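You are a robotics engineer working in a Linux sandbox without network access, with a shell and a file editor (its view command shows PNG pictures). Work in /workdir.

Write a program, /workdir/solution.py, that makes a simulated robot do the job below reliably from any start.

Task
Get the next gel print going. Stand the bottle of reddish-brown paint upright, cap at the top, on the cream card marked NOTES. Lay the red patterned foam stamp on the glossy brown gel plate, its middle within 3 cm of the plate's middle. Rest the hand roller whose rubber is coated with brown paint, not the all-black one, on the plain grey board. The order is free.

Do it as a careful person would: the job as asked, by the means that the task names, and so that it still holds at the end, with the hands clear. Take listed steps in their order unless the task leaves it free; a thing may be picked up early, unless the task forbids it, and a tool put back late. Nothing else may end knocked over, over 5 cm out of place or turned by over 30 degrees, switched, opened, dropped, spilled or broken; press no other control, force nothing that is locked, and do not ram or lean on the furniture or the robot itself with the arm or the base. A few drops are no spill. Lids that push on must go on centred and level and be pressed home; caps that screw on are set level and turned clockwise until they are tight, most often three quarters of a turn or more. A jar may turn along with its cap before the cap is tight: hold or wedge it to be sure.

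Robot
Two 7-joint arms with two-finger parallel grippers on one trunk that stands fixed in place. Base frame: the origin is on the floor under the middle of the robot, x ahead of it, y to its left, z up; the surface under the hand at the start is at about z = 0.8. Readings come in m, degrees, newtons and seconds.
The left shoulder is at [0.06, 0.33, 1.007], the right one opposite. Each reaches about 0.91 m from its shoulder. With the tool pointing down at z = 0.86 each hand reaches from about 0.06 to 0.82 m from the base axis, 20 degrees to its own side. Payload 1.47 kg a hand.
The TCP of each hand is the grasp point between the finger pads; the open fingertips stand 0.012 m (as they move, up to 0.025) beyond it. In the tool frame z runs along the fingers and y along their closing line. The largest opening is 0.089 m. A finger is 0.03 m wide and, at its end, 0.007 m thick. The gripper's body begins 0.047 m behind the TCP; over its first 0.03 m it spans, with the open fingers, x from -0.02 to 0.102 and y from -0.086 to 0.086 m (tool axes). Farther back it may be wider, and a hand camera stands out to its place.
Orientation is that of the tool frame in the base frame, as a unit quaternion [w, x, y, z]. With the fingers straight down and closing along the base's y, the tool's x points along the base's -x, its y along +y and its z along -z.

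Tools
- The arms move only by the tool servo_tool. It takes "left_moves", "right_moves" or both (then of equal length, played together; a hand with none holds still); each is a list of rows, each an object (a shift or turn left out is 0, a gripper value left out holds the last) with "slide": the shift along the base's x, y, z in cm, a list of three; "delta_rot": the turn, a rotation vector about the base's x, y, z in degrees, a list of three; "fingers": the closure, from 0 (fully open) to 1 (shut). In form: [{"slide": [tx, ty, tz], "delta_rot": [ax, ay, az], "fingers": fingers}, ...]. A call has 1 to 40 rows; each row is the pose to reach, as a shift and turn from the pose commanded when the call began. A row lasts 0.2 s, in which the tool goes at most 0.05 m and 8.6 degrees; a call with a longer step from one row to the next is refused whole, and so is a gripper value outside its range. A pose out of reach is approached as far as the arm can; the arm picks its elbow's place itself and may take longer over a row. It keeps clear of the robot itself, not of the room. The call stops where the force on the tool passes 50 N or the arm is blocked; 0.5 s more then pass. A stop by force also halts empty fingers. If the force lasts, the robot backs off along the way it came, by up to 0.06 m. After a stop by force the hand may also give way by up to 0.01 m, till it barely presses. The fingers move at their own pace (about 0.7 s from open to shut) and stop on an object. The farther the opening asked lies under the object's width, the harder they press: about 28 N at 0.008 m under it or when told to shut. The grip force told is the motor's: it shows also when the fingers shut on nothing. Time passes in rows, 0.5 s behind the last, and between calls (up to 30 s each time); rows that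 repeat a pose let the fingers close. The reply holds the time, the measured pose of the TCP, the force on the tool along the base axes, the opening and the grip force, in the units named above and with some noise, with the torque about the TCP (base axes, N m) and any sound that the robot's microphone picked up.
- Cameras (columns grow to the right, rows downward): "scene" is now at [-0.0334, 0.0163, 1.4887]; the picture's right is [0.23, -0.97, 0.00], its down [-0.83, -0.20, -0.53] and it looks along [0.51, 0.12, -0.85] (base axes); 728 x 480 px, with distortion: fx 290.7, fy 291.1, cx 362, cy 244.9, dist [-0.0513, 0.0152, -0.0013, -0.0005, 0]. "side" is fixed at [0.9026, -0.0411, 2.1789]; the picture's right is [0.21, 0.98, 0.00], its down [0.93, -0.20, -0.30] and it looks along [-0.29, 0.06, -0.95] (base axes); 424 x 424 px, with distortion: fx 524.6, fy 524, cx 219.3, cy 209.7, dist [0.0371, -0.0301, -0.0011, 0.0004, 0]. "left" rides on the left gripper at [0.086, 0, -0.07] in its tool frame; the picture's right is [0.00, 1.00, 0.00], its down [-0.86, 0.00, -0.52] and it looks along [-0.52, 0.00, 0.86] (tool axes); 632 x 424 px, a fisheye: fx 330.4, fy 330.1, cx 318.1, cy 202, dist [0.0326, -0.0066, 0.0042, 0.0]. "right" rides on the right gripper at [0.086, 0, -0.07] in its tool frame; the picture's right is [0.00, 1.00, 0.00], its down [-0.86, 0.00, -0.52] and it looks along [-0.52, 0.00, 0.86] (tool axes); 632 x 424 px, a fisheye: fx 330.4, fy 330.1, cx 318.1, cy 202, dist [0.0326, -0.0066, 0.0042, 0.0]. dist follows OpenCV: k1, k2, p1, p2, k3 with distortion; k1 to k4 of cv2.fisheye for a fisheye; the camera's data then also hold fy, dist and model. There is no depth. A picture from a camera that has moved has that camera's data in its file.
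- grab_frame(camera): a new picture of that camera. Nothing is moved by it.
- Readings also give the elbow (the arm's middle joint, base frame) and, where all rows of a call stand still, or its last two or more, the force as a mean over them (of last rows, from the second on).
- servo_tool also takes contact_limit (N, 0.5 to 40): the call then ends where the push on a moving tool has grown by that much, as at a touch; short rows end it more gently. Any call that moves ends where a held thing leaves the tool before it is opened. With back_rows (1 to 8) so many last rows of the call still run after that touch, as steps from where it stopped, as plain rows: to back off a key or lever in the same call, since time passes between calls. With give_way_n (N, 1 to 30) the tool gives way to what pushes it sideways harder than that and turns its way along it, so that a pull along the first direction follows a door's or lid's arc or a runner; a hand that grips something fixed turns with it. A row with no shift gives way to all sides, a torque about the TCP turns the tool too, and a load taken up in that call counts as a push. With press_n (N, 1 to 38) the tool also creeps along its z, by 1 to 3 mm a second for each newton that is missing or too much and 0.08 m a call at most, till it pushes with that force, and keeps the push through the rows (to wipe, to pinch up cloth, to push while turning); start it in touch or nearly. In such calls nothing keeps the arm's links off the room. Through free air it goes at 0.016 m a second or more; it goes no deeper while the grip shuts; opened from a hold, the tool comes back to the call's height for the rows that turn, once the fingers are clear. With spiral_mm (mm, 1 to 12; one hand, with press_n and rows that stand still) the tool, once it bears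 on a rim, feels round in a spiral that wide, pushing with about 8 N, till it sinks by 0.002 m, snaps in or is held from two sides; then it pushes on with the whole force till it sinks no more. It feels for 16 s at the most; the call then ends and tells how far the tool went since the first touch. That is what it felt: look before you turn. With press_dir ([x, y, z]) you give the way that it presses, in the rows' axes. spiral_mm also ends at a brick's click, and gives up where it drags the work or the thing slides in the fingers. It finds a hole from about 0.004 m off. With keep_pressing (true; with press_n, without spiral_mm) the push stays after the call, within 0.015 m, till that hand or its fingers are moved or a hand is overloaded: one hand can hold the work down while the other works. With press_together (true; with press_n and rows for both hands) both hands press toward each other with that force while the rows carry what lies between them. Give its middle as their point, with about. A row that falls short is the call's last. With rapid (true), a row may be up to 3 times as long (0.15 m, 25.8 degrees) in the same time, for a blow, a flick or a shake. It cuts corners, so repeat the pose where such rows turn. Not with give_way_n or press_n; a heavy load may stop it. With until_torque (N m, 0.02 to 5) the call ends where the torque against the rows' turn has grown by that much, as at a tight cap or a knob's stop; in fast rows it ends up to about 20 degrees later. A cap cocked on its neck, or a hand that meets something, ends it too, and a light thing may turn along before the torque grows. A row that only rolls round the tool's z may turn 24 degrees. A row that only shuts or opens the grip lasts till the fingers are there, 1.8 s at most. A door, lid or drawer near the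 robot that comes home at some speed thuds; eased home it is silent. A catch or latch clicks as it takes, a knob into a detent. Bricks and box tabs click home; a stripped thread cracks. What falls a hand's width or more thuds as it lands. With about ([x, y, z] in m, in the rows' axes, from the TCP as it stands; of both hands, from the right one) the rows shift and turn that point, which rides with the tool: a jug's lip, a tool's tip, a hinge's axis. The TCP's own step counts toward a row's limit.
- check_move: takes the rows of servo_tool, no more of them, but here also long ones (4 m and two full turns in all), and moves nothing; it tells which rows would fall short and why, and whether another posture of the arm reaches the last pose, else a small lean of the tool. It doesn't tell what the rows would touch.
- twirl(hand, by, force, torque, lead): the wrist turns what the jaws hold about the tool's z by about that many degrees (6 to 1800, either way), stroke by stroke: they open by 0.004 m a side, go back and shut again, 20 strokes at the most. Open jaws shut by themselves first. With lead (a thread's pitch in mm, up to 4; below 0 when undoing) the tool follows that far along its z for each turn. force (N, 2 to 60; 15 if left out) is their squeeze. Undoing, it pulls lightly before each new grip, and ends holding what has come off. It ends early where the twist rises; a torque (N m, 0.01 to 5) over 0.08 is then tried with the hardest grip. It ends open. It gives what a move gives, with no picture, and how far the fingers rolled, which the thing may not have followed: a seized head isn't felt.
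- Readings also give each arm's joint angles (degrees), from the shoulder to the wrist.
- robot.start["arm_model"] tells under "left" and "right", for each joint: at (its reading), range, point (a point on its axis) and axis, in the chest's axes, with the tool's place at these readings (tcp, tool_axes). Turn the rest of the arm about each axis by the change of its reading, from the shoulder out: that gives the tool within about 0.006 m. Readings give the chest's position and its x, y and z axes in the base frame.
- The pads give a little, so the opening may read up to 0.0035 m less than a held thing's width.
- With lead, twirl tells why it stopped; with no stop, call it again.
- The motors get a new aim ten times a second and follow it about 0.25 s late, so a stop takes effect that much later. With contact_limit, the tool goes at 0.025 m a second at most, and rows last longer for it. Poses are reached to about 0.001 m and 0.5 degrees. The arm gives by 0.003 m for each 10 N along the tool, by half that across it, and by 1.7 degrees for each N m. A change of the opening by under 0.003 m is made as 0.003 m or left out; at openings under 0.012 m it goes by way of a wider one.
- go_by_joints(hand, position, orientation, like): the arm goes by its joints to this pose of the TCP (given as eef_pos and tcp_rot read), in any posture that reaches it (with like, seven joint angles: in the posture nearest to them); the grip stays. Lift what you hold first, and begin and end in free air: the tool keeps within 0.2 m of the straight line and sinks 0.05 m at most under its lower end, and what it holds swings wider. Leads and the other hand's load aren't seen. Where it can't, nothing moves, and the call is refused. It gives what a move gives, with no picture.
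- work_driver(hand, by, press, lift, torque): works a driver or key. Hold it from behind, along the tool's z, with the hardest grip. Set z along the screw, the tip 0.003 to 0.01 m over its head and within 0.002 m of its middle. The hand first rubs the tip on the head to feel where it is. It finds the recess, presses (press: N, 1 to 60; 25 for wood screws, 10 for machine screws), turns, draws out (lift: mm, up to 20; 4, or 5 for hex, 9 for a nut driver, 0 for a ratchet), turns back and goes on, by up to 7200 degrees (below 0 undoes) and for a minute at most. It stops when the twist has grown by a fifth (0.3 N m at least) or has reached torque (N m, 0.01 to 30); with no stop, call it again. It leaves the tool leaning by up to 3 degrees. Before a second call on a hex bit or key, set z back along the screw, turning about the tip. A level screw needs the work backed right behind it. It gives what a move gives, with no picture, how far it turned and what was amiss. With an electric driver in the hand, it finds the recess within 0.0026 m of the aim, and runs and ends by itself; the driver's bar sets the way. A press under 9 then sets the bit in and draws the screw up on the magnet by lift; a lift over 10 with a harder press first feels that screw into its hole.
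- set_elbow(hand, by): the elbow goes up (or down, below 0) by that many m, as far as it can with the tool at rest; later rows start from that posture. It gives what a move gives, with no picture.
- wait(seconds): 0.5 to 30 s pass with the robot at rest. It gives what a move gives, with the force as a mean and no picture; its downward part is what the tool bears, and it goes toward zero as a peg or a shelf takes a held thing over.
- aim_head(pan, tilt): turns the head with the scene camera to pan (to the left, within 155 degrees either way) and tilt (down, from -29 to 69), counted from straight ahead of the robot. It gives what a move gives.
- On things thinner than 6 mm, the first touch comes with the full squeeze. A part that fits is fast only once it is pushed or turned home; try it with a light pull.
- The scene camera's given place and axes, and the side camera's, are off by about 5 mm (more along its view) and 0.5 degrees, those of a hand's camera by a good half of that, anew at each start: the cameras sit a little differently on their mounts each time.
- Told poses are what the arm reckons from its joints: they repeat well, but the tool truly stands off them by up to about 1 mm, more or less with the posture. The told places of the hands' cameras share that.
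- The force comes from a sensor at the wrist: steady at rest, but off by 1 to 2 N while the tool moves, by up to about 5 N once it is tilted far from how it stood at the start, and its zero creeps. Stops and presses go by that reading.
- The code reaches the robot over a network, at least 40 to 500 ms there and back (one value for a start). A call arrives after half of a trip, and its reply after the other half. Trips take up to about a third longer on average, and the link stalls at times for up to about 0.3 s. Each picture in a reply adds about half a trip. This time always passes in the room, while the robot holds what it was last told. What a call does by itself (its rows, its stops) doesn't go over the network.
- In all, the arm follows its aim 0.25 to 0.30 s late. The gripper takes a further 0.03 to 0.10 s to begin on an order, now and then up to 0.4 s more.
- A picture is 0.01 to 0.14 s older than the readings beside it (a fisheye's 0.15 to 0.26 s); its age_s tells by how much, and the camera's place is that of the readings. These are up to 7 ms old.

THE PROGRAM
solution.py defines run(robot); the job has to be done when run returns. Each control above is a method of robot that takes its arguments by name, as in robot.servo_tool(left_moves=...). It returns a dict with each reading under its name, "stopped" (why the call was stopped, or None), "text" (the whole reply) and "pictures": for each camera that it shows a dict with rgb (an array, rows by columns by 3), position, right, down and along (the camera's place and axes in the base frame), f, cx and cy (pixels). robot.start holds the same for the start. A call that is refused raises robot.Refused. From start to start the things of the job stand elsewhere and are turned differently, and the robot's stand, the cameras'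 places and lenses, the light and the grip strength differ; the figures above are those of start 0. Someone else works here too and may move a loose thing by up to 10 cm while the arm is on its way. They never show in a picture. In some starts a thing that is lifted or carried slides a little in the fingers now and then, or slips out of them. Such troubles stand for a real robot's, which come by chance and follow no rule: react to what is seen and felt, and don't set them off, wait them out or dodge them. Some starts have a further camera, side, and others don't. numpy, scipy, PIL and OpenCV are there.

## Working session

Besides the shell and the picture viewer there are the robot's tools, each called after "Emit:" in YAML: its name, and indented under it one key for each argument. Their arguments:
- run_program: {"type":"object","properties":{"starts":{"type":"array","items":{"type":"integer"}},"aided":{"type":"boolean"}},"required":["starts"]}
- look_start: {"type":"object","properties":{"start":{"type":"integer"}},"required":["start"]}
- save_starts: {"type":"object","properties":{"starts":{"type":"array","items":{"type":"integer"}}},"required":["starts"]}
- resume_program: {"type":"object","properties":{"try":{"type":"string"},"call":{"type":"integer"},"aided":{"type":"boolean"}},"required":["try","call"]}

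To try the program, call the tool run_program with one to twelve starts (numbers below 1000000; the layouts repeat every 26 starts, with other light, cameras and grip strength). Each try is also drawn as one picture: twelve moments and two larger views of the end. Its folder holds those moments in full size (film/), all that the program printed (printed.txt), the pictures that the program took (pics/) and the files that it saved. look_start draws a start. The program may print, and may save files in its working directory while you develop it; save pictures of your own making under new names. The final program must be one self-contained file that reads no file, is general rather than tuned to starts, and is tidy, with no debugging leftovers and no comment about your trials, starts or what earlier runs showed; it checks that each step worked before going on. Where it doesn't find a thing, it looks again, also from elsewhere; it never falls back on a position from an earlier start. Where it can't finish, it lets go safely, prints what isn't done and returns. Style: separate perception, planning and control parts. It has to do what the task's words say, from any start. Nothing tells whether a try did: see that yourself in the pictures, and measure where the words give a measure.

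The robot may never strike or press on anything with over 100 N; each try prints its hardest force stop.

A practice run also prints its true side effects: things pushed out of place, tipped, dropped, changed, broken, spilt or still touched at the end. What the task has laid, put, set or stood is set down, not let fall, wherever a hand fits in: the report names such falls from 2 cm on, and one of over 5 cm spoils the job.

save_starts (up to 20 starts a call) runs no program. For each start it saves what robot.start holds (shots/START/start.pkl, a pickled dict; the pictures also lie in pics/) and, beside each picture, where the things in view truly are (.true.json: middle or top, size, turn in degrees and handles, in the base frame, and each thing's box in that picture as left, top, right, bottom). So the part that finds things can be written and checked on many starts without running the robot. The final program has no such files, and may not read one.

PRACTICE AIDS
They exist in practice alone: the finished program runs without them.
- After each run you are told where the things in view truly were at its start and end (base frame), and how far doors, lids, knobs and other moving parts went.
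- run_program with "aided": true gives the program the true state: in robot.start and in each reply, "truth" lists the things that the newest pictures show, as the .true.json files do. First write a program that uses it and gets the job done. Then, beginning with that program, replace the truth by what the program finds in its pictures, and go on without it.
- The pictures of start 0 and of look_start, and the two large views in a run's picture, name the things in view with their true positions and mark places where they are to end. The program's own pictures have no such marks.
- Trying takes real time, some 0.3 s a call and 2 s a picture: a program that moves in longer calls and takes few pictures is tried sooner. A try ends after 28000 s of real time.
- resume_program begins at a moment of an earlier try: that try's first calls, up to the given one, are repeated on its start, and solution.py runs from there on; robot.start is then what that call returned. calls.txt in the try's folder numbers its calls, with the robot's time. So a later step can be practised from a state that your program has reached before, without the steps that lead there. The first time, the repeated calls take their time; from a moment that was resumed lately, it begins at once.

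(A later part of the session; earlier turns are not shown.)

```bash
cd /workdir && cat src/b_perc.py
```

```text
# ======================================================================================
# Perception
# ======================================================================================

UNSEEN = -1000.0    # the pixel of a point outside a camera's field


def above(value, level, softness):
    return np.clip(0.5 + (value - level) / (2 * softness), 0, 1)


def colour_maps(rgb):
    """How well each pixel (0 to 1) fits each colour of the models. The bare wood in the
    picture is the reference for its colour cast and exposure."""
    red, green, blue = cv2.split(cv2.GaussianBlur(rgb.astype(np.float32), (0, 0), 0.7) + 2)
    warm, cool = np.log(red / green), np.log(blue / green)
    wood = (abs(warm - 0.2) < 0.11) & (abs(cool + 0.36) < 0.16) & (green > 70) & (red < 250)
    wood_warm, wood_cool, wood_green = 0.19, -0.33, 150.0
    if wood.mean() > 0.03:
        wood_warm, wood_cool, wood_green = (float(np.median(m[wood])) for m in (warm, cool, green))
    light = green / wood_green
    paler = (cool - warm) - (wood_cool - wood_warm)
    # Zero for wood and for white alike, so that a sheen on a glossy thing changes it little.
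    ruddy = warm + 0.55 * cool - float(np.clip(wood_warm + 0.55 * wood_cool, -0.04, 0.05))
    bluish = cool - float(np.clip(wood_cool + 0.33, -0.06, 0.08))
    maps = {
        "red": above(bluish, -0.16, 0.07) * above(ruddy, 0.14, 0.07) * above(1.1, light, 0.2),
        "brown": above(ruddy, 0.12, 0.06) * above(-0.15 * ruddy + 0.05, bluish, 0.05) * above(1.0, light, 0.2),
        "black": above(0.36, red / (1.2 * wood_green), 0.10) * above(0.27, ruddy, 0.08),
        "grey": above(paler, 0.15, 0.07) * above(0.46, paler, 0.07) * above(light, 0.45, 0.1) * above(1.35, light, 0.15),
        "light": green,
    }
    maps["dark"] = np.minimum(maps["brown"] + maps["black"], 1)
    return {name: m.astype(np.float32) for name, m in maps.items()}


class View:
    """One picture with its camera. `blocks` are convex sets of points that hide the scene."""

    def __init__(self, picture, blocks=()):
        self.picture = picture
        self.eye = np.asarray(picture["position"], float)
        self.axes = np.array([picture["right"], picture["down"], picture["along"]], float)
        self.maps = colour_maps(np.asarray(picture["rgb"])[..., :3])
        self.maps["open"] = self._open_pixels(blocks)

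    def project(self, points):
        x, y, z = np.moveaxis((np.asarray(points, float) - self.eye) @ self.axes.T, -1, 0)
        k = list(self.picture.get("dist", [])) + [0.0] * 5
        if self.picture.get("model") == "fisheye":
            radius = np.hypot(x, y) + 1e-12
            angle = np.arctan2(radius, z)
            scale = angle * np.polyval([k[3], k[2], k[1], k[0], 1], angle ** 2) / radius
            u, v, valid = x * scale, y * scale, angle < 1.5
        else:
            a, b = x / np.maximum(z, 1e-6), y / np.maximum(z, 1e-6)
            r2 = np.minimum(a * a + b * b, 4.0)
            scale = np.polyval([k[4], k[1], k[0], 1], r2)
            u = a * scale + 2 * k[2] * a * b + k[3] * (r2 + 2 * a * a)
            v = b * scale + 2 * k[3] * a * b + k[2] * (r2 + 2 * b * b)
            valid = r2 < 4.0
        pixels = np.stack([u * self.picture["f"] + self.picture["cx"],
                           v * self.picture.get("fy", self.picture["f"]) + self.picture["cy"]], -1)
        return np.where(valid[..., None], pixels, UNSEEN).astype(np.float32)

    def _open_pixels(self, blocks):
        hidden = np.zeros(self.maps["light"].shape, np.uint8)
        for pixels in map(self.project, blocks):
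            if pixels.min() > UNSEEN:
                cv2.fillConvexPoly(hidden, cv2.convexHull(pixels.round().astype(np.int32)), 1)
        hidden = cv2.dilate(hidden, cv2.getStructuringElement(cv2.MORPH_ELLIPSE, (19, 19)))
        return np.pad(1 - hidden[2:-2, 2:-2], 2).astype(np.float32)

    def sample(self, names, points):
        """The named maps at points in space (an array of rows, or of rows and columns)."""
        pixels = self.project(points)
        grid = pixels[None] if pixels.ndim == 2 else pixels
        return [cv2.remap(self.maps[name], grid, None, cv2.INTER_LINEAR).reshape(pixels.shape[:-1]) for name in names]

    def pixel_size(self, point):
        return float(np.linalg.norm(point - self.eye)) / self.picture["f"]


@dataclass(frozen=True, eq=False)
class Sighting:
    model: Model
    pose: Pose
    quality: float

    def overhang(self, points):
        """How far the farthest of these points lies outside a flat thing's edges, seen from above."""
        return float(self.model.parts[0].beyond_edges(self.pose.inverse().apply(points)).max())

    def gap(self, points):
        local = self.pose.inverse().apply(points)
        return min(float(part.distance(local).min()) for part in self.model.parts)


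def level_grid(area, step, z):
    xs, ys = np.arange(area[0], area[1], step), np.arange(area[2], area[3], step)
    return np.stack([*np.meshgrid(xs, ys), np.full((len(ys), len(xs)), z)], -1)


def area_round(point, reach):
    return point[0] - reach, point[0] + reach, point[1] - reach, point[1] + reach


def best_peaks(scores, headings, grid, count, spacing):
    """The highest, well separated entries of a stack of score maps, as (x, y, heading)."""
    best, which = scores.max(0), scores.argmax(0)
    peaks = []
    for _ in range(count):
        index = np.unravel_index(best.argmax(), best.shape)
        if best[index] < 0.2:
            break
        peaks.append((*grid[index][:2], headings[which[index]]))
        best[np.linalg.norm(grid - grid[index], axis=-1) < spacing] = 0
    return peaks


def rough_places(view, model, area, step=0.004):
    """Slides the model's footprint over the table: its colours inside, others round it."""
    headings = np.arange(0, model.period, 6) if model.period else [0]
    scores = 0
    for part in model.parts:
        corners = resting(model, 0, 0, 0).apply(part.corners())
        grid = level_grid(area, step, corners[:, 2].mean())
        colour, free = view.sample((part.colour, "open"), grid)
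        half = int(np.linalg.norm(corners[:, :2], axis=1).max() / step) + 6
        layers = []
        for heading in headings:
            spots = (corners @ turn(Z, heading).T)[:, :2] / step + half
            inside = np.zeros((2 * half + 1,) * 2, np.uint8)
            cv2.fillConvexPoly(inside, cv2.convexHull((spots * 16).astype(np.int32)), 1, shift=4)
            ring = cv2.dilate(inside, cv2.getStructuringElement(cv2.MORPH_ELLIPSE, (9, 9))) - inside
            kernel = (inside / inside.sum() - 0.8 * ring / ring.sum()).astype(np.float32)
            layers.append(cv2.filter2D(colour * free, -1, kernel, borderType=cv2.BORDER_CONSTANT))
        scores = scores + np.array(layers) / len(model.parts)
    return [resting(model, *peak) for peak in best_peaks(scores, headings, grid, 3, 0.04)]


def outline_points(part, pose, eye, spacing=0.003):
    """Points on a part's outline as the eye sees it (in the thing's frame), and the outward
    directions there (in the base frame)."""
    corners = part.corners()
    rays = pose.apply(corners) - eye
    sight = unit(rays.mean(0))
    side = unit(np.cross(sight, X if abs(sight[0]) < 0.8 else Y))
    flat = rays @ np.array([side, np.cross(sight, side)]).T / np.maximum(rays @ sight, 1e-3)[:, None]
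    ring = corners[cv2.convexHull(flat.astype(np.float32), returnPoints=False).ravel()]
    edges = np.roll(ring, -1, 0) - ring
    lengths = np.linalg.norm(edges, axis=1)
    marks = np.arange(spacing / 2, lengths.sum(), spacing)
    edge = np.searchsorted(np.cumsum(lengths), marks)
    points = ring[edge] + unit(edges[edge]) * (marks - (np.cumsum(lengths) - lengths)[edge])[:, None]
    placed = pose.apply(points)
    normals = unit(np.cross(edges[edge] @ pose.axes.T, placed - eye))
    outward = np.sign(np.sum(normals * (placed - eye - rays.mean(0)), axis=1))
    return points, normals * outward[:, None]


def edge_offsets(view, model, pose, reach):
    """Looks outward from the model's outline, up to `reach`, for where its colour ends. Gives
    the points in view, their directions, the distances to that edge and the edge's contrast."""
    found = []
    reach = max(reach, 3 * view.pixel_size(pose.at))
    steps = np.linspace(-1.5 * reach, 1.5 * reach, 37)
    for part in model.outline or model.parts:
        points, normals = outline_points(part, pose, view.eye)
        lines = pose.apply(points)[:, None] + steps[None, :, None] * normals[:, None]
        colour, free = view.sample((part.colour, "open"), lines)
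        taps = np.array([[1, 1, 1, 1, 1, 1, 0, -1, -1, -1, -1, -1, -1]], np.float32) / 6
        drop = cv2.filter2D(colour, -1, taps)[:, 6:-6]
        places = steps[6:-6]
        peak = (drop * (1 - 0.3 * (places / reach) ** 2)).argmax(1)
        contrast = drop[np.arange(len(peak)), peak]
        near = np.maximum(drop - 0.6 * contrast[:, None], 0) * (abs(np.arange(len(places)) - peak[:, None]) <= 4)
        offsets = near @ places / (near.sum(1) + 1e-9)
        seen = free[:, 12:-12].min(1) > 0.99
        found.append((points[seen], normals[seen], offsets[seen], contrast[seen]))
    return [np.concatenate(column) for column in zip(*found)]


def slide_on_table(pose, change):
    return Pose(pose.at + [change[0], change[1], 0], turn(Z, math.degrees(change[2] / 0.05)) @ pose.axes)


def fit_outline(views, model, pose, moved=slide_on_table, reaches=(0.018, 0.012, 0.008, 0.005, 0.003, 0.002)):
    """Brings the model's outline onto the edges in the views. `moved(pose, change)` spans the
    three ways in which the thing is free to move, each scaled like a length."""
    for reach in reaches:
        slopes, offsets, weights = [], [], []
        for view in views:
            points, normals, found, contrast = edge_offsets(view, model, pose, reach)
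            slopes.append(np.stack([np.sum((moved(pose, 1e-4 * way).apply(points) - pose.apply(points)) * normals, 1)
                                    for way in np.eye(3)], 1) / 1e-4)
            offsets.append(found)
            weights.append(np.clip(contrast - 0.2, 0, 0.5))
        slopes, offsets, weights = map(np.concatenate, (slopes, offsets, weights))
        change = np.zeros(3)
        for scale in (reach, reach / 2, reach / 3):
            weighted = slopes.T * weights / (1 + ((offsets - slopes @ change) / scale) ** 2)
            change = np.linalg.solve(weighted @ slopes + 0.05 * np.eye(3), weighted @ offsets)
        pose = moved(pose, change)
    return pose


def match_quality(view, model, pose):
    """0 to 1: how well the picture bears out both the outline and every part's colour."""
    points, _, offsets, contrast = edge_offsets(view, model, pose, 0.005)
    whole = sum(len(outline_points(part, pose, view.eye)[0]) for part in model.outline or model.parts)
    tolerance = 0.002 + view.pixel_size(pose.at)
    edges = np.sum((abs(offsets) < tolerance) & (contrast > 0.3)) / max(len(points), 0.7 * whole)
    fills = []
    for part in model.parts:
        colour, free = view.sample((part.colour, "open"), pose.apply(part.skin(pose.inverse().apply(view.eye))))
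        fills.append(float(colour @ free) / max(float(free.sum()), 0.4 * len(free)))
    return float(edges * min(1.0, min(fills) / 0.6))


def find_shape(view, model, area, guess=None):
    starts = rough_places(view, model, area) + ([guess] if guess else [])
    poses = [fit_outline([view], model, start) for start in starts]
    sightings = [Sighting(model, pose, match_quality(view, model, pose)) for pose in poses]
    return max(sightings, key=lambda s: s.quality, default=None)


# The card is as pale as the mat under it, so it is found by its word. The strokes are in
# millimetres from the word's middle.
WORD_ON_CARD = np.array([0.0, 0.0209, 0.0])
WORD_STROKES = (
    [(-26.7, -5), (-26.7, 5), (-18.6, -5), (-18.6, 5)],
    [(-10.2 + 4.5 * math.cos(a), 4.9 * math.sin(a)) for a in np.radians(np.arange(0, 361, 30))],
    [(-3.0, 4.8), (5.4, 4.8)], [(1.2, 4.8), (1.2, -5)],
    [(16.0, 4.8), (8.7, 4.8), (8.7, -4.8), (16.2, -4.8)], [(8.7, 0.1), (15.5, 0.1)],
    [(26.4, 3.2), (25.2, 4.6), (23.0, 5.0), (20.8, 4.5), (19.8, 2.8), (20.6, 1.1), (25.8, -0.8),
     (26.8, -2.6), (25.7, -4.4), (23.2, -5.0), (20.6, -4.5), (19.4, -3.0)],
)


def word_pattern(blur, step):
    """Points over the word and its margin (in the word's frame), and the lightness expected there."""
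    fine = 0.0002
    points = level_grid((-0.036, 0.036, -0.0105, 0.0105), fine, 0.0)
    paper = np.ones(points.shape[:2], np.uint8)
    strokes = [((np.array(stroke) / 1000 - points[0, 0, :2]) / fine).round().astype(np.int32) for stroke in WORD_STROKES]
    cv2.polylines(paper, strokes, False, 0, thickness=round(0.0019 / fine))
    paper = cv2.GaussianBlur(paper.astype(np.float32), (0, 0), blur / fine)
    every = round(step / fine)
    return points[::every, ::every], paper[::every, ::every]


def rough_words(view, area, step=0.0016):
    """Correlates the word, at every turn, with a top view of the area."""
    grid = level_grid(area, step, TABLE_Z + CARD.rest_height)
    light, free = view.sample(("light", "open"), grid)
    light = cv2.GaussianBlur(light, (0, 0), 0.6) - 180
    points, paper = word_pattern(0.0014, step)
    headings, half = np.arange(0, 360, 6), int(0.038 / step)
    scores = []
    for heading in headings:
        axes = turn(Z, heading)[:2, :2]
        placing = np.column_stack([axes, axes @ points[0, 0, :2] / step + half])
        window, pattern = (cv2.warpAffine(m, placing, (2 * half + 1,) * 2) for m in (np.ones_like(paper), paper))
        pattern = pattern - window * pattern.sum() / window.sum()
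        mean, square = (cv2.filter2D(m, -1, window / window.sum()) for m in (light, light * light))
        spread = np.sqrt((np.maximum(square - mean * mean, 0) + 25) * window.sum())
        scores.append(cv2.filter2D(light, -1, pattern / np.linalg.norm(pattern)) / spread * (mean > -70) * free)
    return best_peaks(np.array(scores), headings, grid, 8, 0.02)


def find_card(view, area):
    sightings = []
    for x, y, heading in rough_words(view, area):
        start = resting(CARD, x, y, heading)
        points, paper = word_pattern(0.0003 + 0.8 * view.pixel_size(start.at), 0.0008)
        paper = unit((paper - paper.mean()).ravel())

        def mismatch(change):
            light, free = view.sample(("light", "open"), slide_on_table(start, change).apply(points))
            return -float(unit((light - light.mean()).ravel()) @ paper) * float(free.mean())

        def refined(flip):
            first = np.array([0, 0, math.radians(flip) * 0.05])
            return minimize(mismatch, first, method="Nelder-Mead",
                            options={"initial_simplex": first + 0.0015 * np.eye(4, 3), "xatol": 1e-4, "fatol": 1e-3})

        best = min(refined(0), refined(180), key=lambda result: result.fun)
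        word = slide_on_table(start, best.x)
        sightings.append(Sighting(CARD, word.shifted(-word.axes @ WORD_ON_CARD), -best.fun))
    return max(sightings, key=lambda s: s.quality, default=None)


LEAST_QUALITY = {"stamp": 0.5, "plate": 0.4, "board": 0.45, "roller": 0.45, "bottle": 0.35, "card": 0.88}


def find(view, model, area, known):
    """The thing within the area, or None. `known` holds the latest sightings by name."""
    earlier = known.get(model.name)
    if model is CARD:
        options = [find_card(view, area)]
    else:
        options = [find_shape(view, variant, area, earlier.pose if earlier and earlier.model is variant else None)
                   for variant in ((BOTTLE, UPRIGHT_BOTTLE) if model is BOTTLE else (model,))]
    best = max(filter(None, options), key=lambda s: s.quality, default=None)
    if best and model is STAMP and PLATE.name in known and known[PLATE.name].overhang(best.pose.at) < 0.02:
        best = find_shape(view, STAMP_ON_PLATE, area_round(best.pose.at, 0.12))
    return best if best and best.quality >= LEAST_QUALITY[model.name] else None


def find_in_hand(views, model, tool, held):
    """Where a thing sits between the fingers now: it may have slid along the pads or turned about
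    their closing line since it sat at `held` (in the tool frame). None if the views don't tell."""
    along, closing, forward = tool.axes.T

    def slide_in_fingers(pose, change):
        return Pose(pose.at + change[0] * along + change[1] * forward,
                    turn(closing, math.degrees(change[2] / 0.05)) @ pose.axes)

    starts = [slide_in_fingers(tool @ held, [0, 0, math.radians(angle) * 0.05]) for angle in (0, -20, 20)]
    poses = [fit_outline(views, model, start, slide_in_fingers) for start in starts]
    best = max((Sighting(model, pose, match_quality(views[0], model, pose)) for pose in poses), key=lambda s: s.quality)
    return tool.inverse() @ best.pose if best.quality >= 0.25 else None
```

```bash
cd /workdir && cat src/c_plan.py
```

```text
# ======================================================================================
# Planning
# ======================================================================================

DOWN = np.diag([-1.0, 1.0, -1.0])
TRAVEL_Z = 1.0                      # the TCP's height at which an empty hand passes over everything
MIDDLE_ROLL, ROLL_RANGE = 168.0, 172.0
WRIST_BEHIND_TCP, WRIST_OFFSET, WRIST_REACH = 0.247, 0.076, 0.635


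def tool_axes(yaw, lean=0.0):
    """Fingers down with the camera behind them, seen along `yaw`, then leaning forward."""
    return turn(Z, yaw) @ turn(Y, -lean) @ DOWN


def swing_and_yaw(axes):
    """Splits the tool's axes into a swing from straight down (a rotation vector) and a yaw."""
    hinge = np.cross(-Z, axes[:, 2])
    swing = unit(hinge) * math.atan2(np.linalg.norm(hinge), -axes[2, 2])
    return swing, bearing(-Rotation.from_rotvec(-swing).apply(axes[:, 0]))


@dataclass(frozen=True, eq=False)
class Side:
    """What one arm can reach."""
    name: str
    sign: int
    shoulder: np.ndarray

    def to_flange(self, tool):
        return tool.at - WRIST_BEHIND_TCP * tool.axes[:, 2] - self.shoulder

    def roll(self, tool, near=MIDDLE_ROLL):
        """The tool's turn against the arm, which is about the last joint's angle plus MIDDLE_ROLL."""
        return near + wrap(self.sign * (swing_and_yaw(tool.axes)[1] - bearing(self.to_flange(tool))) - near)

    def ease(self, tool):
        """1 well inside the arm's reach and the wrist's range, 0 at their limits, below 0 beyond."""
        flange, pointing = self.to_flange(tool), tool.axes[:, 2]
        wrist = flange - WRIST_OFFSET * unit(flange - (flange @ pointing) * pointing)
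        return min(1.0, (WRIST_REACH - float(np.linalg.norm(wrist))) / 0.06,
                   (ROLL_RANGE - abs(self.roll(tool) - MIDDLE_ROLL)) / 40)

    def effort(self, start, end):
        """A small cost for a move, which only tells equally good choices apart."""
        return 0.2 * flat_distance(start.at, end.at) + 0.0008 * abs(self.roll(end) - self.roll(start))

    def parking(self):
        at = self.shoulder + [0.16, self.sign * 0.29, 0.07]
        return Pose(at, tool_axes(bearing(at - self.shoulder) + self.sign * 90))

    def path(self, waypoints, step, near=MIDDLE_ROLL):
        """Poses a row apart through the waypoints, turning the way that the wrist's range allows."""
        poses, turn_step = [], min(7.5, 250 * step)
        for start, end in zip(waypoints, waypoints[1:]):
            (swing, yaw), (end_swing, end_yaw) = swing_and_yaw(start.axes), swing_and_yaw(end.axes)
            spin = wrap(end_yaw - yaw)
            if abs(spin) > 20:
                spin = (self.sign * (self.roll(end) - self.roll(start, near))
                        + wrap(bearing(self.to_flange(end)) - bearing(self.to_flange(start))))
            near = self.roll(end, self.roll(start, near) + self.sign * spin)
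            angle = abs(spin) + math.degrees(np.linalg.norm(end_swing - swing))
            count = max(1, math.ceil(np.linalg.norm(end.at - start.at) / step), math.ceil(angle / turn_step))
            for share in np.arange(1, count + 1) / count:
                lean = Rotation.from_rotvec(swing + share * (end_swing - swing)).as_matrix()
                poses.append(Pose(start.at + share * (end.at - start.at), lean @ tool_axes(yaw + share * spin)))
        return poses


SIDES = (Side("left", 1, np.array([0.06, 0.33, 1.007])), Side("right", -1, np.array([0.06, -0.33, 1.007])))


def look_pose(point, yaw, slant):
    """The tool at travel height with its camera on the point, `slant` off the vertical."""
    axes = tool_axes(yaw, slant - HAND_CAMERA_TILT)
    offset = axes @ HAND_CAMERA
    back = (TRAVEL_Z + offset[2] - point[2]) * math.tan(math.radians(slant))
    return Pose(point - back * heading_vector(yaw) - offset, axes).at_height(TRAVEL_Z)


def plan_look(hands, point, slant, yaws=range(0, 360, 20)):
    """The side and pose from which to look at a point. `hands` holds each usable side's tool pose."""
    options = [(side, look_pose(point, yaw, angle), abs(abs(angle) - slant))
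               for side in hands for yaw in yaws for angle in range(-20, 71, 10)]
    side, pose, _ = max(options, key=lambda o: o[0].ease(o[1]) - 0.02 * o[2] - o[0].effort(hands[o[0]], o[1]))
    return side, pose


def room(points, obstacles, plenty):
    """1 where the points keep `plenty` away from all obstacles, 0 at a touch, below 0 inside one."""
    return min([1.0] + [obstacle.gap(points) / plenty for obstacle in obstacles])


@dataclass(frozen=True, eq=False)
class Transfer:
    side: Side
    pick: Pose      # of the tool
    place: Pose     # of the tool


def plan_transfer(hands, thing, grips, goals, opening, obstacles):
    """The best side, grip and goal for a thing, or None. Grips are poses of the tool in the thing's
    frame, each with a cost; goals are poses of the thing."""
    hand = np.concatenate(hand_blocks(opening))

    def space(tool, among):
        points = tool.apply(hand)
        return room(points, among, 0.02) if points[:, 2].min() > TABLE_Z else -1.0

    best, best_score = None, -math.inf
    for grip, cost in grips:
        pick = thing.pose @ grip
        pick_space = space(pick, obstacles)
        sides = [(side, side.ease(pick)) for side in hands if pick_space > 0 and side.ease(pick) > 0]
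        for goal in goals if sides else ():
            place = goal @ grip
            for side, pick_ease in sides:
                margins = (pick_space, pick_ease, side.ease(place))
                score = sum(margins) - cost - side.effort(hands[side], pick) - side.effort(pick, place)
                if min(margins) > 0 and score > best_score:
                    place_space = min(space(place, obstacles), room(goal.apply(thing.model.corners()), obstacles, 0.05))
                    if place_space > 0 and score + place_space - 1 > best_score:
                        best, best_score = Transfer(side, pick, place), score + place_space - 1
    return best


def plan_carry(side, start, end, load, gap, obstacles):
    """Tool poses from `start` to above `end` that keep the load (points in the tool frame) `gap` over
    the table, so that it can't fall far. It turns where there is the most room for that."""
    def low(tool):
        return tool.shifted((TABLE_Z + gap - tool.apply(load)[:, 2].min()) * Z)

    def route(shift):
        turning = Pose(start.at + shift, start.axes)
        waypoints = [start, turning, Pose(turning.at, end.axes), end]
        return [low(tool) for tool in side.path([low(tool) for tool in waypoints], 0.02)]

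    def merit(poses):
        points = np.concatenate([tool.apply(load) for tool in poses])
        later = np.concatenate([tool.apply(load) for tool in poses[len(poses) // 5:]])
        return (room(points, obstacles, 0.01) + room(later, obstacles, 0.04)
                + min(side.ease(tool) for tool in poses[::2]) - 0.01 * len(poses))

    shifts = [np.zeros(3), end.at - start.at] + [far * heading_vector(way) for far in (0.06, 0.12) for way in range(0, 360, 45)]
    return side.path([start, low(start)], 0.01) + max(map(route, shifts), key=merit)


def laid_along(model, place):
    """A long thing on the middle of a flat one and in line with it, either way round."""
    return [resting(model, *place.pose.at[:2], place.pose.heading + flip).shifted(place.model.rest_height * Z)
            for flip in (0, 180)]


class StampChore:
    words = "the red stamp is not on the middle of the gel plate"
    thing, place = STAMP, PLATE
    opening, carry_gap = FULL_OPENING, 0.03

    @staticmethod
    def is_done(stamp, plate):
        return flat_distance(stamp.pose.at, plate.pose.at) < 0.02

    @staticmethod
    def choices(stamp, plate):
        """Gripped across its width, the fingertips just clear of what it lies on."""
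        height = fingertip_reach(FULL_OPENING) + 0.0025 - STAMP.rest_height
        yield [(Pose(np.array([x, 0, height]), tool_axes(yaw)), 10 * abs(x))
               for x in (0, -0.015, 0.015, -0.03, 0.03) for yaw in (0, 180)], laid_along(STAMP, plate)


class RollerChore:
    words = "the brown roller is not on the grey board"
    thing, place = ROLLER, BOARD
    opening, carry_gap = 0.045, 0.022

    @staticmethod
    def is_done(roller, board):
        feet = [[-0.08, 0, 0], [0.073, -0.05, 0], [0.073, 0.05, 0]]
        return board.overhang(roller.pose.apply(feet)) < -0.002

    @staticmethod
    def choices(roller, board):
        """Gripped by the handle, as near to the heavy rubber as there is room."""
        yield [(Pose(np.array([x, 0, 0.014]), tool_axes(yaw)), 15 * abs(x - 0.003))
               for x in (0.003, -0.012, -0.027) for yaw in (0, 180)], laid_along(ROLLER, board)


class BottleChore:
    words = "the paint bottle does not stand on the NOTES card"
    thing, place = BOTTLE, CARD
    opening, carry_gap = FULL_OPENING, 0.022

    @staticmethod
    def is_done(bottle, card):
        return bottle.model is UPRIGHT_BOTTLE and card.overhang(bottle.pose.at) < -0.022

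    @staticmethod
    def grip(spin, lean, flip=0):
        axes = turn(X, spin) @ tool_axes(180, lean) @ turn(Z, flip)
        return Pose(0.0135 * X - 0.004 * axes[:, 2], axes)

    @staticmethod
    def standing_on(card):
        return [resting(UPRIGHT_BOTTLE, *card.pose.at[:2], heading).shifted(CARD.rest_height * Z)
                for heading in range(0, 360, 15)]

    @classmethod
    def choices(cls, bottle, card):
        """The fingers lean toward the bottle's base, so that they still point down once it stands.
        Where no arm can grip it so, it is first laid down nearer to the robot."""
        if bottle.model is UPRIGHT_BOTTLE:
            yield [(cls.grip(spin, 28), 0) for spin in range(0, 360, 15)], cls.standing_on(card)
            return
        yield [(cls.grip(0, lean), 0.03 * (28 - lean)) for lean in (28, 23, 18)], cls.standing_on(card)
        yield ([(cls.grip(spin, lean, flip), 0.005 * (abs(spin) + abs(lean)))
                for spin in (0, -18, 18) for lean in (0, -20, 20, -35, 35) for flip in (0, 180)],
               [resting(BOTTLE, 0.54, y, heading) for y in (-0.25, -0.12, 0.3) for heading in (135, 180, 225)])


CHORES = (StampChore, RollerChore, BottleChore)
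```

```bash
cd /workdir && cat src/d_ctrl.py src/e_job.py
```

```text
# ======================================================================================
# Control
# ======================================================================================

MOST_ROWS = 40
FREE_STEP, NEAR_STEP, FEELING_STEP = 0.04, 0.015, 0.003     # per row


class Setback(Exception):
    """A step did not work out."""


class Body:
    """The robot with its latest readings."""

    def __init__(self, robot):
        self.robot, self.readings = robot, robot.start
        self.arms = {side: Arm(self, side) for side in SIDES}

    def call(self, tool, **arguments):
        """Gives the reason why the call was stopped, or None."""
        try:
            self.readings = getattr(self.robot, tool)(**arguments)
        except self.robot.Refused as refusal:
            raise Setback(f"{tool} was refused: {refusal}") from refusal
        return self.readings["stopped"]

    def view(self, camera):
        self.call("wait", seconds=0.5)
        picture = self.robot.grab_frame(camera=camera)["pictures"][camera]
        return View(picture, [arm.pose.apply(block) for arm in self.arms.values() for block in hand_blocks(arm.opening)])

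    def hands(self):
        return {side: arm.pose for side, arm in self.arms.items()}

    def other(self, arm):
        return next(other for other in self.arms.values() if other is not arm)


class Arm:
    def __init__(self, body, side):
        self.body, self.side = body, side

    def _reading(self, name):
        return self.body.readings[f"{self.side.name}_{name}"]

    @property
    def pose(self):
        w, x, y, z = self._reading("tcp_rot")
        return Pose(np.array(self._reading("eef_pos")), Rotation.from_quat([x, y, z, w]).as_matrix())

    @property
    def opening(self):
        return self._reading("grip_width")

    @property
    def holds(self):
        return self.opening > 0.008 and self._reading("finger_force") > 3

    def is_at(self, pose, distance=0.004, angle=2.5):
        return np.linalg.norm(self.pose.at - pose.at) < distance and self.pose.angle_to(pose) < angle

    def view(self):
        return self.body.view(self.side.name)

    def _servo(self, poses, openings=None, **options):
        start = self.pose
        rows = [{"slide": (100 * (pose.at - start.at)).tolist(),
                 "delta_rot": np.degrees(Rotation.from_matrix(pose.axes @ start.axes.T).as_rotvec()).tolist()}
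                for pose in poses]
        for row, opening in zip(rows, openings or ()):
            row["fingers"] = float(np.clip(1 - opening / FULL_OPENING, 0, 1))
        return self.body.call("servo_tool", **{f"{self.side.name}_moves": rows}, **options)

    def follow(self, poses, **options):
        """Plays the poses as rows. Gives True where a touch ended them, as `contact_limit` asked."""
        while poses:
            count = next((i for i, pose in enumerate(poses[:MOST_ROWS]) if self.pose.angle_to(pose) > 160), MOST_ROWS)
            rows, poses = poses[:count], poses[count:]
            stopped = self._servo(rows + rows[-1:] * (len(rows) < MOST_ROWS), **options)
            if stopped and "contact_limit" in options and "as was asked" in stopped:
                return True
            if stopped:
                raise Setback(f"the {self.side.name} arm was {stopped}")
            if not self.is_at(rows[-1], 0.008, 4):
                raise Setback(f"the {self.side.name} arm fell short of its aim")
        return False

    def move(self, *waypoints, step=FREE_STEP, **options):
        roll = self._reading("joint angles")[6] + MIDDLE_ROLL
        return self.follow(self.side.path([self.pose, *waypoints], step, roll), **options)

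    def feel(self, *waypoints, limit=4, step=FEELING_STEP):
        """Moves slowly until something is touched, and tells whether it was."""
        return self.move(*waypoints, step=step, contact_limit=limit)

    def travel(self, goal):
        """To the goal by way of the travel height."""
        here = self.pose
        if self.is_at(goal, 0.03, 15):
            self.move(goal, step=NEAR_STEP)
        else:
            self.move(*(pose.at_height(max(pose.at[2], TRAVEL_Z)) for pose in (here, goal)), goal)

    def park(self):
        if not self.is_at(self.side.parking(), 0.02, 10):
            self.travel(self.side.parking())

    def set_opening(self, opening):
        self._servo([self.pose], [opening])

    def ease_fingers(self, opening):
        """Changes the opening by small steps while the fingertips keep their place along the tool."""
        start, openings = self.pose, np.linspace(self.opening, opening, 8)[1:].tolist() + [opening] * 2
        self._servo([start.shifted((fingertip_reach(self.opening) - fingertip_reach(width)) * start.axes[:, 2])
                     for width in openings], openings)

    def back_off(self, distance=0.1):
        self.move(self.pose.shifted(-distance * self.pose.axes[:, 2]), step=NEAR_STEP)

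    def grip_rigid(self, pick, widths):
        """Goes in along the fingers and shuts them on a thing whose width lies within `widths`."""
        if self.feel(pick, limit=5, step=0.005) and not self.is_at(pick, 0.01, 4):
            raise Setback("the fingers met something on their way in")
        self.set_opening(0)
        if not (self.holds and widths[0] < self.opening < widths[1]):
            raise Setback(f"the fingers closed to {self.opening:.3f} m, which is not the thing's width")

    def grip_foam(self, pick, first):
        """Grips a flat thing that is nearly as wide as the open jaws. With the hand tilted, the finger
        on side `first` goes down beside it and nudges it; the other then just clears its far edge."""
        tip = np.array([0, first * FULL_OPENING / 2, fingertip_reach(FULL_OPENING)])
        outward = first * pick.axes[:, 1]

        def poised(tilt, out, up=0.0):
            axes = pick.axes @ turn(X, first * tilt)
            return Pose(pick.apply(tip) + out * outward + up * Z - axes @ tip, axes)

        self.move(poised(8, 0.007, 0.016), step=NEAR_STEP)
        if self.feel(poised(8, 0.007), step=0.002):
            raise Setback("the first finger met something on its way down")
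        self.move(poised(8, -0.004), step=0.002)
        if self.feel(poised(0, -0.006), step=0.004) and self.pose.angle_to(pick) > 2:
            raise Setback("the second finger did not get down beside the stamp")
        self.ease_fingers(0.06)
        if not self.holds:
            raise Setback("the fingers closed on nothing")

    def carry(self, poses):
        self.follow(poses)
        if not self.holds:
            raise Setback("the thing slipped out of the fingers")

    def set_down(self, expected_z):
        """Lowers what is held until it rests on something."""
        if not self.feel(self.pose.at_height(expected_z - 0.02), limit=4, step=0.002):
            raise Setback("nothing took the thing's weight")

    def let_go(self):
        """Ends a failed step: puts down what is still held, and gets the hand clear."""
        if self.holds:
            self.feel(self.pose.at_height(TABLE_Z))
        if self.pose.at[2] < TRAVEL_Z - 0.02:
            self.set_opening(min(FULL_OPENING, self.opening + 0.035))
            self.back_off(0.08)


# ======================================================================================
# The job
# ======================================================================================

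HEAD_AIMS = ((0, 52), (28, 55), (-28, 55), (0, 38))     # pan, tilt
SEARCH_SPOTS = [np.array([x, y, TABLE_Z]) for x, y in
                ((0.75, 0.0), (0.75, 0.3), (0.42, 0.45), (0.42, 0.1), (0.42, -0.3), (0.75, -0.3))]
SECOND_SLANT = 40
ATTEMPTS = 4    # for each chore


class Job:
    def __init__(self, robot):
        self.body = Body(robot)
        self.known = {}     # the latest sighting of each thing, by name
        self.attempts = dict.fromkeys(CHORES, 0)

    # Looking

    def note(self, view, model, area):
        sighting = find(view, model, area, self.known)
        if sighting:
            self.known[model.name] = sighting
        return sighting

    def survey(self, models, aim=HEAD_AIMS[0]):
        """Looks over the table with the head camera, and tells whether it found all of these."""
        for arm in self.body.arms.values():
            arm.park()
        self.body.call("aim_head", pan=aim[0], tilt=aim[1])
        view = self.body.view("scene")
        return all([self.note(view, model, WORK_AREA) for model in models])

    def take_arm(self, side):
        arm = self.body.arms[side]
        self.body.other(arm).park()
        return arm

    def look_for(self, model, spot, slant):
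        side, pose = plan_look(self.body.hands(), spot, slant)
        arm = self.take_arm(side)
        arm.travel(pose)
        return self.note(arm.view(), model, area_round(spot, 0.25))

    def looks_to_try(self, model):
        """Spots and slants: where the thing was last, where the head camera finds it, then everywhere."""
        for aim in (None, *HEAD_AIMS):
            if model.name in self.known if aim is None else self.survey([model], aim):
                sighting = self.known[model.name]
                yield sighting.pose.at, sighting.model.slant
                yield sighting.pose.at, SECOND_SLANT
        yield from ((spot, SECOND_SLANT if model is BOTTLE else 0) for spot in SEARCH_SPOTS)

    def locate(self, model):
        """A fresh sighting from close by."""
        for spot, slant in self.looks_to_try(model):
            sighting = self.look_for(model, spot, slant)
            if sighting and (flat_distance(sighting.pose.at, spot) > 0.07 or slant != sighting.model.slant):
                sighting = self.look_for(model, sighting.pose.at, sighting.model.slant) or sighting
            if sighting:
                return sighting
        raise Setback(f"the {model.name} is nowhere to be seen")

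    def inspect(self, chore):
        """Looks closely at a thing and its place, and tells whether the chore is done."""
        thing, place = self.locate(chore.thing), self.known.get(chore.place.name)
        if chore.place is CARD and place and thing.gap(place.pose.apply([WORD_ON_CARD])) < 0.03:
            # The bottle hides the word, unless the card has moved.
            place = self.look_for(CARD, place.pose.at, 0) or place
        else:
            place = self.locate(chore.place)
        return chore.is_done(thing, place)

    # Handling

    def obstacles(self, chore):
        thing = self.known[chore.thing.name]
        names = {PLATE.name, STAMP.name, ROLLER.name, BOTTLE.name} - {chore.thing.name}
        if thing.model is STAMP_ON_PLATE:
            names.discard(PLATE.name)
        return [self.known[name] for name in sorted(names) if name in self.known]

    def plan(self, chore, hands):
        thing, place = self.known[chore.thing.name], self.known[chore.place.name]
        for grips, goals in chore.choices(thing, place):
            transfer = plan_transfer(hands, thing, grips, goals, chore.opening, self.obstacles(chore))
            if transfer:
                return transfer
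        raise Setback(f"there is no way to grip the {chore.thing.name}")

    def approach(self, chore):
        """Brings a hand to just short of its grip, looking again until the thing is where expected."""
        transfer = self.plan(chore, self.body.hands())
        arm = self.take_arm(transfer.side)
        arm.set_opening(chore.opening)
        distance = 0.14
        for _ in range(8):
            hover = transfer.pick.shifted(-distance * transfer.pick.axes[:, 2])
            arm.travel(hover) if distance > 0.1 else arm.move(hover, step=NEAR_STEP)
            if not self.note(arm.view(), chore.thing, area_round(transfer.pick.at, 0.25)):
                raise Setback(f"the {chore.thing.name} is no longer under the hand")
            earlier, transfer = transfer, self.plan(chore, {arm.side: arm.pose})
            steady = flat_distance(earlier.pick.at, transfer.pick.at) < 0.01 and earlier.pick.angle_to(transfer.pick) < 6
            if steady and distance < 0.1:
                return arm, transfer
            distance = 0.08 if steady else 0.14
        raise Setback(f"the {chore.thing.name} does not keep still")

    def carry(self, arm, chore, held, place):
        load = held.apply(chore.thing.corners())
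        others = [thing for thing in self.obstacles(chore) if thing.model is not chore.place]
        arm.carry(plan_carry(arm.side, arm.pose, place, load, chore.carry_gap, others))

    def move_stamp(self, arm, transfer, held):
        fingers = {first: transfer.pick.apply([[0, first * FULL_OPENING / 2, 0]]) for first in (-1, 1)}
        arm.grip_foam(transfer.pick, min(fingers, key=lambda first: self.known[PLATE.name].gap(fingers[first])))
        grip = transfer.pick.inverse() @ arm.pose
        place = transfer.place @ Pose(grip.at * Z, np.eye(3))
        self.carry(arm, StampChore, Pose(held.at - grip.at * Z, held.axes), place)
        arm.set_down(place.at[2])
        arm.ease_fingers(FULL_OPENING)

    def move_roller(self, arm, transfer, held):
        arm.grip_rigid(transfer.pick, (0.012, 0.026))
        self.carry(arm, RollerChore, held, transfer.place)
        arm.set_down(transfer.place.at[2])
        arm.set_opening(RollerChore.opening)

    def move_bottle(self, arm, transfer, held):
        arm.grip_rigid(transfer.pick, (0.05, 0.066))
        self.carry(arm, BottleChore, held, transfer.place)
        arm.set_down(transfer.place.at[2])
        arm.set_opening(FULL_OPENING)

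    def transfer(self, chore):
        arm, transfer = self.approach(chore)
        thing = self.known[chore.thing.name]
        held = transfer.pick.inverse() @ thing.pose
        handler = {StampChore: self.move_stamp, RollerChore: self.move_roller, BottleChore: self.move_bottle}[chore]
        try:
            handler(arm, transfer, held)
        finally:
            left_at = arm.pose @ held
            model = UPRIGHT_BOTTLE if left_at.axes[2, 0] > 0.7 else chore.thing
            self.known[model.name] = Sighting(model, resting(model, *left_at.at[:2], left_at.heading), 0)
        arm.back_off()

    # The whole

    def recover(self):
        for arm in self.body.arms.values():
            try:
                arm.let_go()
            except Setback as setback:
                print(f"While letting go: {setback}.")

    def see_to(self, chore):
        """Works at a chore until a close look finds it done, and tells whether it is."""
        while True:
            try:
                if self.inspect(chore):
                    return True
                if self.attempts[chore] < ATTEMPTS:
                    self.transfer(chore)
            except Setback as setback:
                print(f"Setback with the {chore.thing.name}: {setback}.")
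                self.recover()
            if self.attempts[chore] >= ATTEMPTS:
                return False
            self.attempts[chore] += 1

    def run(self):
        """Whenever something was handled, the other chores are looked at again afterwards."""
        self.survey([model for chore in CHORES for model in (chore.place, chore.thing)])
        waiting, done = list(CHORES), {}
        while waiting:
            chore = waiting.pop(0)
            attempts = self.attempts[chore]
            done[chore] = self.see_to(chore)
            if self.attempts[chore] > attempts:
                waiting += [other for other in CHORES if other is not chore and other not in waiting]
        for arm in self.body.arms.values():
            arm.park()
        return [chore.words for chore in CHORES if not done[chore]]


def run(robot):
    left_over = Job(robot).run()
    print("Not done: " + "; ".join(left_over) + "." if left_over else "Done: stamp, roller and bottle are in their places.")
```

```bash
cd /workdir && cat dev/wrap.py tools/ev.py tools/rep.py tools/vis.py tools/tile.py
```

```text
# ---------------- dev wrapper ----------------
import pickle, time, traceback
NAMES={'stamp':'damask foam stamp','plate':'gel printing plate','board':'greyboard cover','card':'chipboard journal card','roller':'sienna brayer','bottle':'burnt sienna paint bottle'}
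LOG=open('log.txt','w')
def log(*a): print(*a,file=LOG,flush=True)
TR={}; ST={'n':0,'calls':0}
def truepose(name,th):
    t=th.get(NAMES[name])
    if not t: return None
    c=np.array(t['centre']); y=t['yaw']
    if name in('stamp','board','plate'): return c,y+90
    if name=='card': return c,y
    if name=='roller': return c+0.007*heading_vector(y+90),y+90
    l=th.get('burnt sienna paint bottle lid')
    if l is None: return c,None
    u=unit(np.array(l['centre'])-c); return c+0.0045*u,bearing(u) if abs(u[2])<0.7 else None
class Spy:
    def __init__(s,r): s.r=r; s.start=r.start; s.Refused=r.Refused; s.last=r.start; s.truth(r.start)
    def truth(s,rep):
        for t in rep.get('truth') or []:
            o=TR.get(t['name']); TR[t['name']]=t
            if o and t['name'] in NAMES.values() and np.linalg.norm(np.array(o['centre'])-t['centre'])>0.004:
                rel=''
                for h in('left','right'):
                    p=np.array(s.last[h+'_eef_pos']); w,x,y,z=s.last[h+'_tcp_rot']; R=Rotation.from_quat([x,y,z,w]).as_matrix()
                    if np.linalg.norm(p-t['centre'])<0.07:
                        rel=f" in {h}: {np.round(R.T@(t['centre']-p)*1000)}"
                        if 'bottle' in t['name']:
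                            l=[q for q in rep['truth'] if q['name'].endswith('paint bottle lid')]
                            if l: u=R.T@(np.array(l[0]['centre'])-t['centre']); rel+=f" lean {math.degrees(math.atan2(-u[2],u[0])):.1f}"
                log('      TRUE',t['name'][-14:],o['centre'],'->',t['centre'],'yaw',o['yaw'],'->',t['yaw'],'tilt',t['tilt'],rel)
    def __getattr__(s,name):
        def f(**kw):
            t=time.time(); rep=getattr(s.r,name)(**kw); ST['calls']+=1
            if name=='grab_frame':
                ST['n']+=1
                pickle.dump(dict(rep,readings={k:v for k,v in s.last.items() if k not in('pictures','truth','text')}),open(f"snap_{ST['n']:02d}_{kw['camera']}.pkl",'wb'))
                log(f"[{ST['calls']}] snap {ST['n']} {kw['camera']}")
            elif 'clock' in rep: s.last=rep
            if name=='servo_tool':
                h='left' if 'left_moves' in kw else 'right'; fr=[r.get('fingers') for r in kw[h+'_moves']][-1]
                log(f"[{ST['calls']}] t{rep['clock']:.0f} {h[0].upper()} n{len(kw[h+'_moves'])}",'feel' if 'contact_limit' in kw else '', '' if fr is None else f'f{fr:.2f}',rep[h+'_eef_pos'],'q7',rep[h+'_joint angles'][6],'F',rep[h+'_ft_force'],'w',rep[h+'_grip_width'],rep[h+'_finger_force'],(rep['stopped'] or '').replace('stopped in row','STOP')[:60])
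            s.truth(rep)
            return rep
        return f
_find=find
def find(view,model,area,known):
    keep=LEAST_QUALITY[model.name]; LEAST_QUALITY[model.name]=-1
    t=time.time(); r=_find(view,model,area,known); LEAST_QUALITY[model.name]=keep
    if r is None: log('   see',model.name,'none'); return None
    tp=truepose(model.name,TR); e=''
    if tp: e=f"err {np.round((r.pose.at-tp[0])[:2]*1000)} {0 if tp[1] is None or not r.model.period else wrap(r.pose.heading-tp[1],r.model.period):.1f}"
    log('   see',model.name+('^' if r.model is not model else ''),f'q{r.quality:.2f}',np.round(r.pose.at[:2],3),f'{r.pose.heading:.0f}',e,'REJECTED' if r.quality<keep else '')
    return r if r.quality>=keep else None
_print=print
def print(*a,**k):
    _print(*a,**k)
    if 'file' not in k: log('PRINT',*a)
_run=run
def run(robot):
    try: _run(Spy(robot))
    except Exception: print(traceback.format_exc()[-1500:])
import sys,time; sys.path.insert(0,'tools')
from lib import *
exec(open('src/a_head.py').read()+open('src/b_perc.py').read())
_w=open('dev/wrap.py').read()
exec('NAMES='+_w.split('NAMES=')[1].split('\n')[0]); exec('def truepose'+_w.split('def truepose')[1].split('class Spy')[0])
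def tool_of(p):
    if p['model']!='fisheye': return None
    r,d,a=[np.array(p[k]) for k in('right','down','along')]; t=math.radians(31.2)
    x=-math.cos(t)*d-math.sin(t)*a; z=-math.sin(t)*d+math.cos(t)*a
    R=np.column_stack([x,r,z]); return Pose(p['position']-R@HAND_CAMERA,R)
def rpose(r,h):
    w,x,y,z=r[h+'_tcp_rot']; return Pose(np.array(r[h+'_eef_pos']),Rotation.from_quat([x,y,z,w]).as_matrix())
def load(f):
    if not f.endswith('.pkl'):
        s,cam=f.split('/'); d,th=start(int(s)); p=d['pictures'][cam]; r=d
    else:
        d=pickle.load(open(f,'rb')); p=list(d['pictures'].values())[0]; th={t['name']:t for t in d.get('truth') or []}; r=d.get('readings')
    if r: bl=[rpose(r,h).apply(b) for h in('left','right') for b in hand_blocks(r[h+'_grip_width'])]
    else: bl=[tool_of(p).apply(b) for b in hand_blocks(FULL_OPENING)] if tool_of(p) else []
    return View(p,bl),th,r
def err(s,th):
    tp=truepose(s.model.name,th)
    if tp is None: return None
    e=(s.pose.at-tp[0])[:2]*1000
    return np.round(e), 0 if tp[1] is None or not s.model.period else round(wrap(s.pose.heading-tp[1],s.model.period),1)
import sys,glob,re,os
for pat in sys.argv[1:]:
  for d in sorted(glob.glob(f'runs/{pat}*'),key=lambda x:(x.split('_')[0],int(re.findall(r'start(\d+)',x)[0]))):
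    if not os.path.exists(d+'/log.txt'): continue
    L=open(d+'/log.txt').read().split('\n'); print('==',d,[l for l in L if ' t' in l and l.startswith('[')][-1].split()[:2])
    q={}
    for i,l in enumerate(L):
        m=re.match(r'\s+see (\S+) q(\S+)',l)
        if m and 'REJ' not in l: q.setdefault(m[1],[]).append(float(m[2]))
        if 'PRINT' in l or ('REJ' in l and 'card' not in l) or ('STOP' in l and 'as much' not in l) or ('TRUE' in l and (' in ' not in l or 'lean' in l)): print('  ',i+1,l.strip()[:170])
    print('   minq',{k:min(v) for k,v in q.items()})
exec(open('tools/ev.py').read())
rows=[]
for a in sys.argv[1:]:
    f,mn,*rest=a.split(':'); m=globals()[mn]
    if ',' in f: r_,n=f.split(','); f=glob.glob(f'runs/{r_}/snap_{int(n):02d}_*.pkl')[0]
    v,th,_=load(f); p=v.picture; tp=truepose(m.name,th); area=area_round(tp[0],0.2) if tp else WORK_AREA
    r=find_card(v,area) if m is CARD else find_shape(v,m,area)
    print(a,r and round(r.quality,2),r and np.round(r.pose.at,4),r and round(r.pose.heading,1),r and err(r,th))
    im=p['rgb'].copy(); mp=(np.stack([v.maps['brown']+v.maps['red'],v.maps['grey']+v.maps['red'],v.maps['black']],-1).clip(0,1)*255*(0.4+0.6*v.maps['open'][...,None])).astype(np.uint8)
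    if r and not rest:
        q=np.concatenate([v.project(r.pose.apply(pt.corners())) for pt in m.parts]); c=(q.min(0)+q.max(0))/2; h=max((q.max(0)-q.min(0)).max()*0.62,20)
    else: c=np.array([316,212]); h=316
    S=300; k=S/(2*h); A=np.array([[k,0,S/2-k*c[0]],[0,k,S/2-k*c[1]]])
    im,mp=[cv2.warpAffine(i,A,(S,S),flags=cv2.INTER_CUBIC) for i in(im,mp)]
    if r:
        for part in m.outline or m.parts:
            for q in v.project(r.pose.apply(outline_points(part,r.pose,v.eye)[0])):
                q=A@[q[0],q[1],1]
                for i in(im,mp): cv2.circle(i,(int(round(q[0])),int(round(q[1]))),1,(0,255,255),-1)
    rows.append(np.concatenate([im,mp],0))
cv2.imwrite('view/t.png',np.concatenate(rows,1)[...,::-1])
import sys,cv2,numpy as np,os,pickle
nc=int(sys.argv[1]); sc=float(sys.argv[2]); fs=sys.argv[3:]
ims=[]
for f in fs:
    if f.endswith('.pkl'):
        d=pickle.load(open(f,'rb')); p=list(d['pictures'].values())[0] if 'pictures' in d else d
        im=p['rgb'][:,:,::-1].copy()
    else: im=cv2.imread(f)
    im=cv2.resize(im,None,fx=sc,fy=sc,interpolation=cv2.INTER_AREA if sc<1 else cv2.INTER_CUBIC)
    cv2.putText(im,'/'.join(f.split('/')[-3:]).replace('/pics','').replace('runs/','')[-40:],(5,15),0,0.5,(0,255,0),1); ims.append(im)
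h=max(i.shape[0] for i in ims); w=max(i.shape[1] for i in ims)
nr=-(-len(ims)//nc)
M=np.zeros((h*nr,w*nc,3),np.uint8)
for k,im in enumerate(ims): M[k//nc*h:k//nc*h+im.shape[0],k%nc*w:k%nc*w+im.shape[1]]=im
cv2.imwrite('view/t.png',M)
```

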